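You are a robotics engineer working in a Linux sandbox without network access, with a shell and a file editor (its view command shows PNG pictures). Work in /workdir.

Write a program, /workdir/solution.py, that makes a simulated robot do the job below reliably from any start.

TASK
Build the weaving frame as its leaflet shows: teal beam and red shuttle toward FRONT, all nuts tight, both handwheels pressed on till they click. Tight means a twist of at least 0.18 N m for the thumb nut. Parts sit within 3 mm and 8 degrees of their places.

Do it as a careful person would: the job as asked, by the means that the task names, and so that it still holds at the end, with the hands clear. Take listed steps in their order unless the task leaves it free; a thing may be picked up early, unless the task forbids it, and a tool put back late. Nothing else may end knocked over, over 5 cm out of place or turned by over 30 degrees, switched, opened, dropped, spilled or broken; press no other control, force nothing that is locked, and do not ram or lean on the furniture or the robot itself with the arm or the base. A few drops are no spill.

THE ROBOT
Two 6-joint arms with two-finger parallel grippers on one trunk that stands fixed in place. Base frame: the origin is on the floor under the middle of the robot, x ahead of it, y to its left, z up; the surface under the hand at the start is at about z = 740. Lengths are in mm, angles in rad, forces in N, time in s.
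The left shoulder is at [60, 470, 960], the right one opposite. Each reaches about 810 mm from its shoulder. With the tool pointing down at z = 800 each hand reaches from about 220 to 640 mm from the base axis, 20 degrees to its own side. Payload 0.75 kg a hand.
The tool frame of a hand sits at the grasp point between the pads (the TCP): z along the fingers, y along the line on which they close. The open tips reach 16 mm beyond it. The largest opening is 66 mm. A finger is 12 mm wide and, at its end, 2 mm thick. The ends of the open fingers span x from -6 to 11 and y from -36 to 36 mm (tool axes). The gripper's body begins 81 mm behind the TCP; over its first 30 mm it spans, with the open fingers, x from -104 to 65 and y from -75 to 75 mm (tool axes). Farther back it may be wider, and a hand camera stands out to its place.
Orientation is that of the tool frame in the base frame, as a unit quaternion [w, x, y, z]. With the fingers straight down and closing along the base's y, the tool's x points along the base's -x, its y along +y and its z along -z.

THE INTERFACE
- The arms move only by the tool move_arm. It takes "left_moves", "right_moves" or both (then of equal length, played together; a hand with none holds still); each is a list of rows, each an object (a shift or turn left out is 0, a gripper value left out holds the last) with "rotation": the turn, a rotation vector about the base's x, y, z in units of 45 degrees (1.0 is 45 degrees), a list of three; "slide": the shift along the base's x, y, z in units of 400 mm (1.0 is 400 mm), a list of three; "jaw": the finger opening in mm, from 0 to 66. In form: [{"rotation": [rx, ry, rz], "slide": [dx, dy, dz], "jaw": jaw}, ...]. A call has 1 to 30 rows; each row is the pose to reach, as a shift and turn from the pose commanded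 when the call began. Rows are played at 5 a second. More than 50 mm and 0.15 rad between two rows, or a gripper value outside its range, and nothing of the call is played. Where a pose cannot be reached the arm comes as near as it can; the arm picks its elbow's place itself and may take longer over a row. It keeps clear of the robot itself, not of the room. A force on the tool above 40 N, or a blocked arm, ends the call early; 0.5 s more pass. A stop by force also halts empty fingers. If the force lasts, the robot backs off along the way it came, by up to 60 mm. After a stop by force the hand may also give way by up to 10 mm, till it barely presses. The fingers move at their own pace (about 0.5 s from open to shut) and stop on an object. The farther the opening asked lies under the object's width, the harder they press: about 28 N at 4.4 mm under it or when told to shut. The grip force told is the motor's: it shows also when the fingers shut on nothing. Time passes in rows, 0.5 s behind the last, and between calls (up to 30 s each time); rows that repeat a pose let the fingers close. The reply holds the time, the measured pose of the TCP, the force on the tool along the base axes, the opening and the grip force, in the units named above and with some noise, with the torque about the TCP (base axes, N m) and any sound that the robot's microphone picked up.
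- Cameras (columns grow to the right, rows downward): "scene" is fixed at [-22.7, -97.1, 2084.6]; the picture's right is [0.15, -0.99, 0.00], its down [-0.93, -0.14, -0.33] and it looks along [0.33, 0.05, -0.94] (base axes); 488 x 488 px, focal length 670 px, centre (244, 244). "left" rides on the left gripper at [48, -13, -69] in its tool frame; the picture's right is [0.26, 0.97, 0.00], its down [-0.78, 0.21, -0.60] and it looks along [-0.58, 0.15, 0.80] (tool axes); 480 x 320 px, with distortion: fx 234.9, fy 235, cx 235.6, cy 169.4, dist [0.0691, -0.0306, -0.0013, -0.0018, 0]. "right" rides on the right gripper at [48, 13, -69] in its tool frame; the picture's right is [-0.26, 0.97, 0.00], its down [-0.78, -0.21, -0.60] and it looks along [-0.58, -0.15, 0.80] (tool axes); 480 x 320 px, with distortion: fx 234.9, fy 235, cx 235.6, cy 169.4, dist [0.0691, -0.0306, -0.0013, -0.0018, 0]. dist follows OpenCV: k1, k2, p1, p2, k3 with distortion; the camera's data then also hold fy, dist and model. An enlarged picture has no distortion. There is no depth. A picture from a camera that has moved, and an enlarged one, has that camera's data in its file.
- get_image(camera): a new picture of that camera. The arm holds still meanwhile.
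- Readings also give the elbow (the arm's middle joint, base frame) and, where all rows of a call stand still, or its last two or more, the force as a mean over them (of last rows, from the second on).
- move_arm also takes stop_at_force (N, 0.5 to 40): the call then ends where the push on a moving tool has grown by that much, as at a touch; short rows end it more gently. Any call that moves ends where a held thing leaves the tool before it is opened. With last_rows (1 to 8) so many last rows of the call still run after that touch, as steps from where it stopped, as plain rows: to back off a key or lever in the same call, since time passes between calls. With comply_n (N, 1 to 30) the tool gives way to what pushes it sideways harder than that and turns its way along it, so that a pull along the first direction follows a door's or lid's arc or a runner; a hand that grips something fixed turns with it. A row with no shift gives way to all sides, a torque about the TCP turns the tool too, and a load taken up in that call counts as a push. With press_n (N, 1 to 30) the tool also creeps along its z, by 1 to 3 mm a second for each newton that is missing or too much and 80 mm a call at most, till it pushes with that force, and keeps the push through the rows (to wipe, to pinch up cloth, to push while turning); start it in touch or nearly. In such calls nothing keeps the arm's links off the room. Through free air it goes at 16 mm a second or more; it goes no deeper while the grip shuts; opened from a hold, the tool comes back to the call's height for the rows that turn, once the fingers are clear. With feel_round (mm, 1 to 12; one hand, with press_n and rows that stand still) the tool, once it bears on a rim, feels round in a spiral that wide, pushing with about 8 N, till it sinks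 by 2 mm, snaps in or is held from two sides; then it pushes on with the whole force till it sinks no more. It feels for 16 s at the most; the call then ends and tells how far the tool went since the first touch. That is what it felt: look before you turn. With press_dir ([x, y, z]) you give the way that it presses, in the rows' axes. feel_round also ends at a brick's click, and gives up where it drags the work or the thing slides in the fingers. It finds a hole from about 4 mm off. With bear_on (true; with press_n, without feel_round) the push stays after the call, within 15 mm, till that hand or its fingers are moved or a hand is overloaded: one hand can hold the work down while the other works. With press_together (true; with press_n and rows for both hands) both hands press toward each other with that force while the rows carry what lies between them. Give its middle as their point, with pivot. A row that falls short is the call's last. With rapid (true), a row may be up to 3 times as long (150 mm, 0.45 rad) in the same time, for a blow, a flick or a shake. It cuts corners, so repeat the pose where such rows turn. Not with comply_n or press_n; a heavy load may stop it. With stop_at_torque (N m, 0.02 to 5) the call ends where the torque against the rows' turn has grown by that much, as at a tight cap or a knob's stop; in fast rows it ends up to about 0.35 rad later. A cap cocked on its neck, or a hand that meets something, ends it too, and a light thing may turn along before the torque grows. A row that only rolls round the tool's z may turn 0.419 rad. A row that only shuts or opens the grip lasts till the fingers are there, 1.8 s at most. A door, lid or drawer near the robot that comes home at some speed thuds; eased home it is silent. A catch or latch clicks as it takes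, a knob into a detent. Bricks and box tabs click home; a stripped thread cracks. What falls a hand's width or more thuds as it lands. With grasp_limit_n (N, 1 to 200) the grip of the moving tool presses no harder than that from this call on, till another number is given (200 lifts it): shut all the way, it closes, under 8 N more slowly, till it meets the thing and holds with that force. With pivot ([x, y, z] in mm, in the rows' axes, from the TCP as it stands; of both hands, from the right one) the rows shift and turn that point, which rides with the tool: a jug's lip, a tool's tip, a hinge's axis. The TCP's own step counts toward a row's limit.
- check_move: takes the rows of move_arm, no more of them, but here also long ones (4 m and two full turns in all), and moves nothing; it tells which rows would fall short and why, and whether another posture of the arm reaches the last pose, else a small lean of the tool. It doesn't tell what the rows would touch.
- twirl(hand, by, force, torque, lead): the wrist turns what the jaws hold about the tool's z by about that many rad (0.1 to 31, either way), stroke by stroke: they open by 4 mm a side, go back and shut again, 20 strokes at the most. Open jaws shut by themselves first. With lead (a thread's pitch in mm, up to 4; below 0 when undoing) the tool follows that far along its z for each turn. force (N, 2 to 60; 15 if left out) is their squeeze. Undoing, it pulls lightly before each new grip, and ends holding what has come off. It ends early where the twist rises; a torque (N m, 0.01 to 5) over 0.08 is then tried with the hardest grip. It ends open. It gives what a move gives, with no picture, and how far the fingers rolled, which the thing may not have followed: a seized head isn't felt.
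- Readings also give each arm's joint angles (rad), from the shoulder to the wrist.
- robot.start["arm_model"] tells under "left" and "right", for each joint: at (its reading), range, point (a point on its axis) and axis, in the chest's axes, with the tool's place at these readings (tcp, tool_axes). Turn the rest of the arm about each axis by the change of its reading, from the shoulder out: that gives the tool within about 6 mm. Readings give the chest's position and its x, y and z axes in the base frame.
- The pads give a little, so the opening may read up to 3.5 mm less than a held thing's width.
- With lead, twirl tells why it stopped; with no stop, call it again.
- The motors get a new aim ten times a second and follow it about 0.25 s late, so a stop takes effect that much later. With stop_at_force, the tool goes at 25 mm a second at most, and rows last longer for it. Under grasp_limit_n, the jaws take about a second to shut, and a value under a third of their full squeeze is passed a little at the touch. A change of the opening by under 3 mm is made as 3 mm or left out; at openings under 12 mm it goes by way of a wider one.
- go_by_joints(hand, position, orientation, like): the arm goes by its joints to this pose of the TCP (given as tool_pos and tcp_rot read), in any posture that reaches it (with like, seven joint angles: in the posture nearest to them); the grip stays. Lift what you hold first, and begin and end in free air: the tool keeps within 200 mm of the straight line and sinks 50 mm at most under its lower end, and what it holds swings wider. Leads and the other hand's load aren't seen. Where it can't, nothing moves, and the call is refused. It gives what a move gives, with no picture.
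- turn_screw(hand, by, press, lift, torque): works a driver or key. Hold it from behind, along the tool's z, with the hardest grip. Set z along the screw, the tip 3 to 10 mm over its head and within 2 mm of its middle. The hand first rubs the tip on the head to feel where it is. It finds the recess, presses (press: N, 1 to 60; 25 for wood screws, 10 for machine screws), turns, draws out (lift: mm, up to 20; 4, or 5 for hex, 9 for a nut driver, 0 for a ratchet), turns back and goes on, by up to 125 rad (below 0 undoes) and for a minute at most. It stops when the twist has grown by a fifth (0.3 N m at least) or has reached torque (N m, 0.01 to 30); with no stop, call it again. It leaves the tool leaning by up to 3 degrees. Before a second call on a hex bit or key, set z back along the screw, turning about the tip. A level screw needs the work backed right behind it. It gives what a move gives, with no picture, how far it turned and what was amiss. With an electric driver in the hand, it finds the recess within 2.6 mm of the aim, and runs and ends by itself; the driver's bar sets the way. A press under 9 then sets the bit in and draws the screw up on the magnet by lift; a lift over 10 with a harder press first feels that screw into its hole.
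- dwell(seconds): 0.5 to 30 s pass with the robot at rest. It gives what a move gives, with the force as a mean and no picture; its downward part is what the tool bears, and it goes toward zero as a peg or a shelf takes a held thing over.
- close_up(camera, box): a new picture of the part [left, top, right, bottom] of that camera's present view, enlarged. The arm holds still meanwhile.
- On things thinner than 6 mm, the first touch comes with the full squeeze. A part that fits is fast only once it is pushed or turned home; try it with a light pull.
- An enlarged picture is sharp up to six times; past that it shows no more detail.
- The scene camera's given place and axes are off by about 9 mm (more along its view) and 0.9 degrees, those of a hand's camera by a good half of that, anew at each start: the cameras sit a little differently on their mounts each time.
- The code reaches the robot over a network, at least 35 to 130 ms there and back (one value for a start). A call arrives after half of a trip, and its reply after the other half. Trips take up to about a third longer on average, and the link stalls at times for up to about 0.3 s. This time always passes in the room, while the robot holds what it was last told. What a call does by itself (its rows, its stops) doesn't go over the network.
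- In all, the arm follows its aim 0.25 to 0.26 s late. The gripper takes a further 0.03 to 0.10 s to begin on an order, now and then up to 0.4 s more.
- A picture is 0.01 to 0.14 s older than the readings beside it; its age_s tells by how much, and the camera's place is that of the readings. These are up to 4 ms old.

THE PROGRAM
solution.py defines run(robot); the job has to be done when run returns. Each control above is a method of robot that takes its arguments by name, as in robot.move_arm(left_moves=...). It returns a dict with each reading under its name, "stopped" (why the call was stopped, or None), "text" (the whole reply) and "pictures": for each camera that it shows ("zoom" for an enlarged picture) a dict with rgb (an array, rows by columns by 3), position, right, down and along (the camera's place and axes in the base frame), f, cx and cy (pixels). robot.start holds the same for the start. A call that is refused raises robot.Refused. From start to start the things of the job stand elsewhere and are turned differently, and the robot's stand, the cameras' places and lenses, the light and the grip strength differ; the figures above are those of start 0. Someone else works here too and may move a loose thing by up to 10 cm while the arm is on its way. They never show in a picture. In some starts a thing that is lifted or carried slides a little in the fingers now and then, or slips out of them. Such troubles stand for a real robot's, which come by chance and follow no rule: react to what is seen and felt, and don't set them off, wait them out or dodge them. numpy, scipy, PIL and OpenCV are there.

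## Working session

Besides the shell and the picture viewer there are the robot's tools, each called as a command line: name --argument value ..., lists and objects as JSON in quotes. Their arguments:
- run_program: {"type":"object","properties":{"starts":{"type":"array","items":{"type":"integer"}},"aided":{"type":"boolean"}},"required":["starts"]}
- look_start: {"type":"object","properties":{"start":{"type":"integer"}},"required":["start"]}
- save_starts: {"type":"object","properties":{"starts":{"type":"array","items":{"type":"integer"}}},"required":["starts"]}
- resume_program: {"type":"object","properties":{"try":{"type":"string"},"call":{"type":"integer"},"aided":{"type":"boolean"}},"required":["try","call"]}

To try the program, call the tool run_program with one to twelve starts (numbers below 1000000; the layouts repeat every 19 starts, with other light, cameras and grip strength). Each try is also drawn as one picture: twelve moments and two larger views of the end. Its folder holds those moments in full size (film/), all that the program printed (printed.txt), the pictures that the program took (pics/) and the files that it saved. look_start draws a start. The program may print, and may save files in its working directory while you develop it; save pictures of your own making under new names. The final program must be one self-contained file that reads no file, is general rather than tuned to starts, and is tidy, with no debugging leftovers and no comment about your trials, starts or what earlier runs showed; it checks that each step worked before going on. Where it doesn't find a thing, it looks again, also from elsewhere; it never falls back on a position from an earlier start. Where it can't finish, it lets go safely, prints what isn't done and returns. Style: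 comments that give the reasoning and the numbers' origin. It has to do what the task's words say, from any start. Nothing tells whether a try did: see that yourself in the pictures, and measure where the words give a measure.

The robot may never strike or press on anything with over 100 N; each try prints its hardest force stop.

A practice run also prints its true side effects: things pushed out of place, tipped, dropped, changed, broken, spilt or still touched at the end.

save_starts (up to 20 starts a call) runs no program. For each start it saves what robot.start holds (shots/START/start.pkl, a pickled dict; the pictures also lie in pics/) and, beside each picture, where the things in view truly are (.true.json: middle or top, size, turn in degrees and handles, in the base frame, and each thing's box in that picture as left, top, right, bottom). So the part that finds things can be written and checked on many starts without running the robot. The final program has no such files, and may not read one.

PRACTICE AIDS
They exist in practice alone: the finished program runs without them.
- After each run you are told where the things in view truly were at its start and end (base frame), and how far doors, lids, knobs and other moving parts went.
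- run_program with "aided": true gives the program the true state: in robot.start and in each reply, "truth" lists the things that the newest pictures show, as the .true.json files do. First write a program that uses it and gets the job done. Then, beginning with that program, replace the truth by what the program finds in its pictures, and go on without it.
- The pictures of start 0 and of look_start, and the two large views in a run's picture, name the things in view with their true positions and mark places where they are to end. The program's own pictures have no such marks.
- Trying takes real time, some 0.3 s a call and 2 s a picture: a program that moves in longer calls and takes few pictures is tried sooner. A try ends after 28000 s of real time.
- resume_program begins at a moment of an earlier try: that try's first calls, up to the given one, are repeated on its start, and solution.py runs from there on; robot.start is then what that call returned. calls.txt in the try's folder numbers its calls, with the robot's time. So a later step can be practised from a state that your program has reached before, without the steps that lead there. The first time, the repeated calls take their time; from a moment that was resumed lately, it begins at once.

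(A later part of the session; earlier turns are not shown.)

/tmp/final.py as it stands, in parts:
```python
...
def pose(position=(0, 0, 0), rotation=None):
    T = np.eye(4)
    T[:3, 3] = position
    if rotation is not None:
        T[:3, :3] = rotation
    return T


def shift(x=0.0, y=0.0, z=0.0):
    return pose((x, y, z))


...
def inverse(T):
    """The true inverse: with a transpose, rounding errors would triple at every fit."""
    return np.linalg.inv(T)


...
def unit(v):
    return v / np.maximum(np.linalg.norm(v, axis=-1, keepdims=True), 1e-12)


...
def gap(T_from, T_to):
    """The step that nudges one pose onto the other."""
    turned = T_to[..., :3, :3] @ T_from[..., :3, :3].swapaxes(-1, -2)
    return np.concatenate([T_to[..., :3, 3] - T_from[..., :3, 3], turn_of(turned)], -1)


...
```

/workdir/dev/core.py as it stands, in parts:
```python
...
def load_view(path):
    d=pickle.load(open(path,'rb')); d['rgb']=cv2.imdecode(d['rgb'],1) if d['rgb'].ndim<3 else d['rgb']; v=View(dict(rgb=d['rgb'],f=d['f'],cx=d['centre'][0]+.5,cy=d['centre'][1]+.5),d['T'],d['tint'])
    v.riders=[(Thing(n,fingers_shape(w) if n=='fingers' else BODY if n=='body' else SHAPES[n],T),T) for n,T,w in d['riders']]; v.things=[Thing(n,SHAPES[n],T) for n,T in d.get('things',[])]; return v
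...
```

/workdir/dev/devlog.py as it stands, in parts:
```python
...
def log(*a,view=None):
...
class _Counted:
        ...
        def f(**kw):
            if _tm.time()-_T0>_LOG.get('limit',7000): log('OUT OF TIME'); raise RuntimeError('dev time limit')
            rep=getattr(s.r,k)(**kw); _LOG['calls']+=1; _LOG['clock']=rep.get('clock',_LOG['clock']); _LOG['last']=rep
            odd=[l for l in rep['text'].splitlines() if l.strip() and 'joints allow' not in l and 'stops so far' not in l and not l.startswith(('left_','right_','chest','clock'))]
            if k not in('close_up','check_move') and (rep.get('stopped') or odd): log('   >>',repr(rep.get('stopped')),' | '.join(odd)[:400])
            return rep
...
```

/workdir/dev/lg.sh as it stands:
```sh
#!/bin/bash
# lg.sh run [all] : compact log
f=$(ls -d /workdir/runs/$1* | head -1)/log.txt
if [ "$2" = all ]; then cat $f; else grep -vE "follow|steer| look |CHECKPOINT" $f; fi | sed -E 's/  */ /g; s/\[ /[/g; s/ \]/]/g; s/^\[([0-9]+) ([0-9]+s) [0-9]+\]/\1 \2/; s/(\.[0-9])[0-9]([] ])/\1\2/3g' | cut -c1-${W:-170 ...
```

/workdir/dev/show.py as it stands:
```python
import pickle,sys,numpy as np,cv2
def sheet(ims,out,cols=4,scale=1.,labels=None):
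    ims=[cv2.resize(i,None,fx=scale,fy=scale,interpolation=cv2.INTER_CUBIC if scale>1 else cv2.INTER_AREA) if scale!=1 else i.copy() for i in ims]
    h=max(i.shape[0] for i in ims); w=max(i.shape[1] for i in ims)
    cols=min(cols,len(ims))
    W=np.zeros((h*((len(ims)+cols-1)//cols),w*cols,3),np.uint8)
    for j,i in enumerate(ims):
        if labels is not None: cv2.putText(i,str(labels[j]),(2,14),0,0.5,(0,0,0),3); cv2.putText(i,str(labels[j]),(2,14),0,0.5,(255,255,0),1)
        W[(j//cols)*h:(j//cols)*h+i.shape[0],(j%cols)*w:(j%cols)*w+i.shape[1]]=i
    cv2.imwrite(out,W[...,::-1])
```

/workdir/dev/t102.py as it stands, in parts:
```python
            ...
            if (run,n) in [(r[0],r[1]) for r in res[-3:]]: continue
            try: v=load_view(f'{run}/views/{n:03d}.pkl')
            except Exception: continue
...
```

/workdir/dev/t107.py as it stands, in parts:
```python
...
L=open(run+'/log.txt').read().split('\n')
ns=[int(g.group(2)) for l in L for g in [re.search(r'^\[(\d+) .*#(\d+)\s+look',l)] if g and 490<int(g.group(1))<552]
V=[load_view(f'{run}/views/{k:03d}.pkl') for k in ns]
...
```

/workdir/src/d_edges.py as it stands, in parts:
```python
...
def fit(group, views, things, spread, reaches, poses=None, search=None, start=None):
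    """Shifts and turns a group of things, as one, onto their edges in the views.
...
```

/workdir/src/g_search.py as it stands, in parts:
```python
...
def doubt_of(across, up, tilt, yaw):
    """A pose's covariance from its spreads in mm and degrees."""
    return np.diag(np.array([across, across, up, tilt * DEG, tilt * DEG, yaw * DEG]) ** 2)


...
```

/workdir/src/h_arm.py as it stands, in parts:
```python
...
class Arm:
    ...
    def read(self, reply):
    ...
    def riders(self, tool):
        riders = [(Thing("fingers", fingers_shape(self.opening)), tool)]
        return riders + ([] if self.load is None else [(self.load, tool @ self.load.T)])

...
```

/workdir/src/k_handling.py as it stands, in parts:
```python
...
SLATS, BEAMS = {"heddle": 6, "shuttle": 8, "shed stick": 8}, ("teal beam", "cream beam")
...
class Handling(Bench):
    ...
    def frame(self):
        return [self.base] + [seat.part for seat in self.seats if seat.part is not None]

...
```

```bash
cd /workdir/dev; f(){ W=130 ./lg.sh $1 all | awk -v pat="MOVE $2" -v n=${4:-1} '$0~pat{p++} p==n' | awk 'NR>1 && /MOVE|TROUBLE/{exit} {print}' | grep -E "measure (hed|shu|she)|peck|lowered| slid |rubbed|SEATED|MOVE" | sed -E 's/^[0-9]+ [0-9]+s //; s/measure (heddle|shuttle|shed stick) 1/m/' | head -$3; }; f 064_start106 shed 27;  f 064_start106 shed 16 3; python - <<'EOF'
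import glob,re,numpy as np
for name in ('heddle','shuttle','shed stick'):
    A=[]
    for run in sorted(glob.glob('/workdir/runs/06[24]_start*')):
        t=open(run+'/log.txt').read(); i=t.find('MOVE '+name)
        if i<0: continue
        ms=re.findall(r'measure '+name+r' 1 tries \d+ (\S+) \[(.*?)\]',t[i:])[:2]
        if len(ms)==2: A.append([[float(m[0])]+[float(x) for x in m[1].split()] for m in ms])
    A=np.array(A); print(name,len(A),'\n',np.median(A,0).round(2),'\n',A.std(0).round(2))
EOF
```

```text
MOVE shed stick right 3.35 to [30. 0.] lean [0. 0. -1.]
m tries 0 0.88 [0.01 0.7 0.0 3.8 10.2 -1.5]
m tries 0 0.84 [0.38 0.1 -0.0 7.4 0.0 -2.8]
m tries 4 0.68 [-1.34 -0.6 0.7 0.1 0.1 18.8]
peck 0 height 39.56 True [4.22 -1.8 -39.5 0.7 4.5 -37.1]
lowered 15.29 of 15.5 owed 0 [-1.1 0.24 -15.2 0.6 -10.5 1.4] [-1.7 -2.5 0.5]
m tries 9 0.59 [-0.73 0.2 -0.1 1.3 -0.2 21.9]
peck 1 height 15.09 False [-0.37 -0.8 -15.0 -0.4 -9.9 2.0]
lowered 13.47 of 7.5 owed 7.98 [-0.8 0.2 -13.4 0.3 -16.7 1.5] [-0.6 -0.9 7.3]
rubbed [1.4] [-0.41 -2.4 -3.54] [0.9 -0.9 0. 0.0] [0.2 1.4 3.2]
lowered 9.76 of 7.5 owed 1.88 [-0.1 2.1 -9.7 5.6 -40.2 4.1] [-0.3 -3.2 10.3]
rubbed [1.4] [0.09 -0.35 0.1] [0.9 -0.9 0. 0.0] [-0.3 -0.1 5.8]
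rubbed [2.8] [-0.24 -0.97 0.1] [1.9 -1.9 0. -0.] [-2.4 -3.9 4.4]
rubbed [4.2] [-1.47 2.46 -3.0] [2.9 -2.9 0. -0.0] [3.1 4.9 4.8]
lowered 8.0 of 7.5 owed 0.11 [-0.17 0.3 -8. 19.9 -36.6 -2.3] [-3.2 -4.1 0.6]
m tries 9 0.57 [0.92 -0.8 -2.0 82.6 -37.2 39.2]
peck 2 height 5.74 False [0.19 0.4 -5.7 -64.0 0.7 -2.0]
lowered 4.66 of 0.0 owed 5.0 [-0.73 0.5 -4.6 -69. -0.7 0.9] [1.7 -1.6 11.3]
slid [-2.36 -5.52 0.0] [-1.4 -2.6 -1.4] False [5.9 8.5 4.1]
lowered 7.32 of 0 owed 0 [-0.21 0.7 -7.3 -0.3 0.2 0.1] [3.0 1.7 8.5]
slid [4.42 10.33 -0.0] [0.1 0.4 0.] True [-10.5 -13.6 6.0]
slid [-0.85 -2. 0.] [0.04 -1.3 -0.2] False [3.4 5.2 8.2]
lowered 7.64 of 0 owed 6.75 [-0.3 -0.1 -7.6 -0.0 -0.3 0.2] [2.1 1.9 10.2]
slid [-2.07 -4.84 0.0] [-0.9 -0.2 -0.1] True [3.6 5.1 1.8]
slid [1.03 2.42 -0.] [0.1 0.9 -1.3] False [-6.7 -7.9 4.2]
SEATED? shed stick [[0.3, 0.43, 0.28, 0.69, 0.33, 0.41, 0.23, 0.21]]
SEATED? shed stick [[0.29, 0.41, 0.25, 0.7, 0.34, 0.26, 0.23, 0.19], [0.2, 0.36, 0.26, 0.69, 0.22, 0.22, 0.21, 0.12]]
MOVE shed stick right 3.55 to [30. 0.] lean [0. 0. -1.]
m tries 0 0.84 [0.11 -0.1 0.3 -0.2 -0.9 -0.1]
m tries 1 0.86 [1.5 1.61 7.0 115.1 -0.0 -16.3]
m tries 12 0.5 [-1.6 -1.94 -0.91 -13.5 7.1 13.2]
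peck 0 height 37.75 True [5.93 0.2 -37.7 16.2 -6.7 -34.8]
lowered 18.58 of 15.5 owed 3.74 [-0.5 -0.3 -18.5 -8.4 -14.0 -4.9] [0.7 0.9 8.1]
rubbed [1.4] [0.14 -1.74 -3.1] [0.9 -0.9 0. 0.0] [0.2 0.5 1.4]
lowered 15.77 of 15.5 owed 0.0 [-0.19 2.3 -15.7 5.9 -15.2 -12.1] [-3.7 -3.0 -1.2]
m tries 12 0.42 [-0.05 0.1 -2.4 20.5 -6.0 23.2]
peck 1 height 13.47 True [0.08 1.5 -13.4 -14.4 -7.4 -21.6]
lowered 15.96 of 15.5 owed 1.7 [-0.11 0.4 -15.9 9.8 1.1 2.4] [-5.3 -8.5 2.0]
m tries 11 0.54 [-2.14 -1.6 -3.0 23.3 -7.0 25.5]
peck 2 height 12.86 True [3.28 1.4 -12.8 -14.3 11.2 -0.8]
lowered 12.01 of 0.0 owed 10.42 [-0.6 0.2 -12.0 4.6 -6.4 1.4] [2.0 0.5 11.4]
rubbed [1.4] [-0.72 -1.16 -0.1] [0.9 -0.9 0. 0.0] [-1.6 -1.9 4.4]
rubbed [2.8] [-0.42 -1.05 -0.3] [1.9 -1.9 0. -0.] [3.3 3.7 9.1]
heddle 21 
 [[ 0.71  0.38  0.06 -0.07 -1.03 -7.54  1.35]
 [ 0.78  0.23  0.08  0.28  2.64  0.15 -0.38]] 
 [[ 0.07  0.45  0.44  0.48  2.11  7.43  3.56]
 [ 0.07  0.48  1.47  2.38 18.9   2.68  4.83]]
shuttle 21 
 [[ 0.87 -0.12 -0.94  0.89 -2.37  0.18 -0.55]
 [ 0.81 -0.45  0.44 -0.08 16.52  0.31  0.84]] 
 [[ 0.04  0.46  0.89  0.35  3.77 12.19  3.42]
 [ 0.09  0.63  0.72  2.39 20.96  1.17  4.99]]
shed stick 21 
 [[ 0.86 -0.1   0.36 -0.06  1.55 15.64  1.74]
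 [ 0.8   0.38  0.49 -0.64 25.44 -0.05  0.12]] 
 [[ 0.06  0.38  0.61  0.26  2.62 14.15  2.81]
 [ 0.06  0.45  0.98  2.03 37.49  0.92  4.87]]
```

```bash
cd /workdir/dev; cat > t110.py <<'EOF'
from core import *
import re
def held(v,name):
    k=[i for i,(t,T) in enumerate(v.riders) if t.name==name][0]
    return v.riders[k][0], v.riders[k][1], v.riders[k-1][1]
for name in SLATS:
  for run in sorted(glob.glob('/workdir/runs/06[24]_start*')):
    t=open(run+'/log.txt').read(); i=t.find('MOVE '+name)
    if i<0: continue
    seg=t[i:]; j=seg.find('peck 0')
    if j<0 or 'TROUBLE' in seg[:j]: continue
    ns=[int(x) for x in re.findall(r'#(\d+)\s+look',seg[:j])]
    if len(ns)!=4: continue
    V=[load_view(f'{run}/views/{n:03d}.pkl') for n in ns]
    _,Ta,tool_a=held(V[1],name); a=inverse(tool_a)@Ta
    part,Tb,tool=held(V[3],name); b=inverse(tool)@Tb
    things=V[3].things; frame=[x for x in things if x.name=='base']+[x for x in things if x.name not in('base','mat','table') and np.linalg.norm((x.middle-[y for y in things if y.name=='base'][0].middle)[:2])<125]
    for v in V[2:]: v.riders=[(x,T) for x,T in v.riders if x.name!=name]+[(part,Tb)]
    P=fit(frame,V[3:],things,doubt_of(0.7,0.15,0.04,0.3),(6.,3.,1.5))[0]
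    for x,T in zip(frame,P): x.T=T
    seen=fit(frame,V[2:3],things,doubt_of(0.7,0.3,0.04,0.3),(3.,1.5)); V[2].T=frame[0].T@inverse(seen[0][0])@V[2].T
    res=[]
    for start in (a,b):
      for off in (0,-3,3):
        T=tool@start@shift(y=off); R=T[:3,:3]; S=np.block([[R,0*R],[0*R,R]]); sp=S@np.diag([.5,2,2,.05,.001,.005])**2@S.T
        P,D,m=fit([part],V[2:3],things,sp,(4.,2.5,1.5),[T]); res.append((m,P[0],np.sqrt(np.diag(S.T@D@S))))
    m,T,sd=max(res,key=lambda r:r[0]); f=lambda X:(gap(pose(),inverse(T)@tool@X)*[1,1,1,1e3,1e3,1e3])[[1,2,3]].round(1)
    k=seg.find('SEATED'); print(name[:3],run[-3:],'m %.2f'%m,'face %.2f'%abs(unit(V[2].T[:3,3]-T[:3,3])@T[:3,0]),'lying',f(a),'lift',f(b),'sd y %.2f'%sd[1],'slid' if ' slid ' in seg[:k] else '')
EOF
python t110.py
```

```text
hed t88 m 0.61 face 0.71 lying [-1.3 -1.3 -6.5] lift [-1.4 -2.5 -9.2] sd y 0.27 
hed t89 m 0.71 face 0.69 lying [-2.1 -0.7  1.7] lift [-1.5 -0.  11.5] sd y 0.20 slid
hed t90 m 0.73 face 0.61 lying [ 2.1 -1.5  3.9] lift [ 2.1 -1.8  3.9] sd y 0.21 slid
hed t91 m 0.77 face 0.62 lying [ 0.4 -0.7 -2.2] lift [ 3.7  0.8 17.3] sd y 0.21 
hed t92 m 0.80 face 0.64 lying [-1.3 -1.   8.8] lift [-0.9 -0.7 12.7] sd y 0.22 slid
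hed t93 m 0.55 face 0.74 lying [ 0.7 -0.8 15. ] lift [-0.8 -2.4 -6.8] sd y 0.28 
hed t94 m 0.63 face 0.70 lying [-0.5 -0.1 -3.6] lift [ -1.4   0.4 -15.5] sd y 0.16 
hed t95 m 0.39 face 0.67 lying [-1.2  0.1 14.5] lift [ -3.8   1.  -21.5] sd y 0.30 slid
hed t96 m 0.76 face 0.71 lying [-1.3 -0.9 -3.8] lift [ 1.   1.1 28.8] sd y 0.14 
hed t97 m 0.62 face 0.65 lying [ 2.2 -0.1 12.8] lift [ 2.9  0.2 24. ] sd y 0.25 
hed t99 m 0.66 face 0.76 lying [-1.6 -0.6 -7.1] lift [ -2.8  -1.5 -24.2] sd y 0.19 
hed 101 m 0.77 face 0.68 lying [ 0.4 -2.   3.1] lift [ 1.1 -0.8 15.2] sd y 0.18 
hed 102 m 0.61 face 0.73 lying [ 0.5 -2.2  6.5] lift [ 0.2 -3.7  1. ] sd y 0.27 slid
hed 103 m 0.47 face 0.64 lying [ 0.5 -9.6 15.5] lift [-0.6  0.  12.9] sd y 0.27 slid
hed 104 m 0.68 face 0.72 lying [-0.5 -1.5 -2.7] lift [ -1.3   1.  -11.5] sd y 0.22 
hed 105 m 0.55 face 0.70 lying [-0.  -0.9 -0.3] lift [ 1.7 -2.  17.8] sd y 0.31 
hed 106 m 0.68 face 0.66 lying [-1.9  0.2 -5. ] lift [ -3.1  -1.2 -21.1] sd y 0.34 slid
hed 107 m 0.74 face 0.70 lying [-0.2  0.5 -0.9] lift [0.2 2.7 6. ] sd y 0.17 slid
hed 108 m 0.62 face 0.71 lying [-0.7 -1.4 -0.1] lift [-0.2 -1.2  6.1] sd y 0.22 slid
hed 110 m 0.66 face 0.70 lying [ 0.8 -0.9  1.1] lift [ -2.3  -1.5 -43.4] sd y 0.23 
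hed 111 m 0.73 face 0.66 lying [-0.6 -1.4  4.9] lift [ -2.4  -2.7 -25.9] sd y 0.16 
shu t88 m 0.64 face 0.71 lying [  0.1   0.5 -11.6] lift [  0.2   1.2 -28.1] sd y 0.40 slid
shu t89 m 0.68 face 0.75 lying [-1.1  0.3  0. ] lift [ -0.5   0.9 -10.5] sd y 0.39 slid
shu t90 m 0.69 face 0.77 lying [-1.2  0.4 -8.2] lift [ 1.1 -8.2 68.4] sd y 0.32 
shu t91 m 0.62 face 0.65 lying [ 1.1 -0.8 -9.1] lift [  0.6  -0.9 -36.8] sd y 0.27 
shu t92 m 0.70 face 0.73 lying [ 0.5 -0.7 -4.3] lift [ 1.  -3.2 14.1] sd y 0.35 
shu t93 m 0.70 face 0.84 lying [-1.3  0.9  5.4] lift [-1.2  1.1  7.2] sd y 0.27 
shu t94 m 0.64 face 0.81 lying [-1.8 -0.4  8.4] lift [-1.1 -0.1  5.5] sd y 0.16 
shu t95 m 0.72 face 0.82 lying [ 1.1 -1.1 -2. ] lift [ 1.5 -3.  18.2] sd y 0.27 slid
shu t96 m 0.80 face 0.29 lying [ -1.9   0.7 -57.3] lift [ -0.9   1.2 -29.2] sd y 0.86 slid
shu t97 m 0.61 face 0.80 lying [ 1.8  2.9 -6.7] lift [  1.1  -0.1 -34.7] sd y 0.32 
shu t99 m 0.67 face 0.76 lying [-1.9  1.2 -3.2] lift [-1.3  0.9 -3.8] sd y 0.30 
shu 101 m 0.66 face 0.77 lying [-4.   2.6 -0.9] lift [-3.8  0.9  9.4] sd y 0.27 
shu 102 m 0.70 face 0.71 lying [-0.9  1.4 -4.7] lift [-0.1 -2.1 30.9] sd y 0.36 slid
shu 103 m 0.70 face 0.78 lying [-1.8 -3.4  4.2] lift [-1.9 -1.1 10. ] sd y 0.22 
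shu 104 m 0.76 face 0.77 lying [  0.3   1.3 -16.3] lift [0.3 2.9 7.2] sd y 0.15 
shu 105 m 0.53 face 0.03 lying [-0.2  0.6 16.2] lift [-0.1  0.1 22.6] sd y 1.80 slid
shu 106 m 0.65 face 0.44 lying [ -1.8   3.4 -31.3] lift [ -3.    5.1 -42. ] sd y 0.57 slid
shu 107 m 0.78 face 0.45 lying [1.8 2.3 3.4] lift [  0.9  -0.5 -27.5] sd y 0.49 slid
shu 110 m 0.78 face 0.72 lying [-1.7 -0.7 11.1] lift [-0.6  1.4 51.9] sd y 0.25 
shu 111 m 0.79 face 0.69 lying [ 0.   0.8 15.8] lift [-0.4  0.3 16.4] sd y 0.20 
she t88 m 0.36 face 0.09 lying [3.1 0.1 8.6] lift [ 3.8  2.2 46.3] sd y 1.62 slid
she t89 m 0.47 face 0.04 lying [ -2.9   0.  -20.5] lift [-2.   0.7 16.8] sd y 1.66 slid
she t90 m 0.63 face 0.20 lying [ 0.8 -0.2  2.1] lift [  0.4  -0.5 -15.1] sd y 1.01 
she t91 m 0.84 face 0.36 lying [ 1.   0.5 -1.1] lift [ 1.4  1.3 12.8] sd y 0.40 
she t92 m 0.76 face 0.47 lying [ 2.4  0.6 10.8] lift [ 2.  -1.5 -8.9] sd y 0.57 
she t93 m 0.87 face 0.56 lying [1.  1.5 6.6] lift [  -1.8   -4.7 -104.7] sd y 0.54 
she t94 m 0.69 face 0.28 lying [-0.4  1.7  0.2] lift [ 0.1  2.9 25. ] sd y 0.84 
she t95 m 0.84 face 0.68 lying [-1.1  0.   8.9] lift [ -2.   -2.3 -30.3] sd y 0.25 
she t96 m 0.82 face 0.75 lying [ 0.1 -0.3  3.9] lift [ -0.4  -0.9 -21.5] sd y 0.19 
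she t97 m 0.33 face 0.05 lying [ 3.7  1.9 22.9] lift [  2.7   0.1 -23.3] sd y 1.62 
she t99 m 0.89 face 0.71 lying [ 0.8  1.  10. ] lift [ 0.5 -0.6 -2.6] sd y 0.56 
she 101 m 0.88 face 0.32 lying [-1.3  0.4 -3.9] lift [  1.1  -1.7 105.3] sd y 0.83 
she 102 m 0.65 face 0.01 lying [ 2.7  0.3 20.3] lift [  1.4  -3.1 -35. ] sd y 1.70 
she 103 m 0.27 face 0.11 lying [ -5.1  -1.4 -26.9] lift [-3.8 -0.3 34.5] sd y 1.29 slid
she 104 m 0.77 face 0.65 lying [-0.3  0.9 13.1] lift [ -1.9  -3.4 -48.5] sd y 0.40 
she 105 m 0.65 face 0.78 lying [ 1.2  1.4 -5.6] lift [ 1.7  2.2 21.9] sd y 0.35 
she 106 m 0.84 face 0.78 lying [-3.4 -0.3 -8.6] lift [ -3.5  -0.4 -15.9] sd y 0.25 slid
she 107 m 0.80 face 0.73 lying [ 1.4  2.7 40.7] lift [ 0.9  0.2 21.7] sd y 0.33 
she 108 m 0.63 face 0.12 lying [ 0.1 -0.4 -0.9] lift [0.  0.6 5.3] sd y 1.51 
she 110 m 0.80 face 0.58 lying [ -0.6  -1.4 -23. ] lift [ 0.1 -2.   3. ] sd y 0.44 
she 111 m 0.78 face 0.42 lying [-1.   0.8  2.7] lift [0.4 0.1 8.9] sd y 0.43 
```

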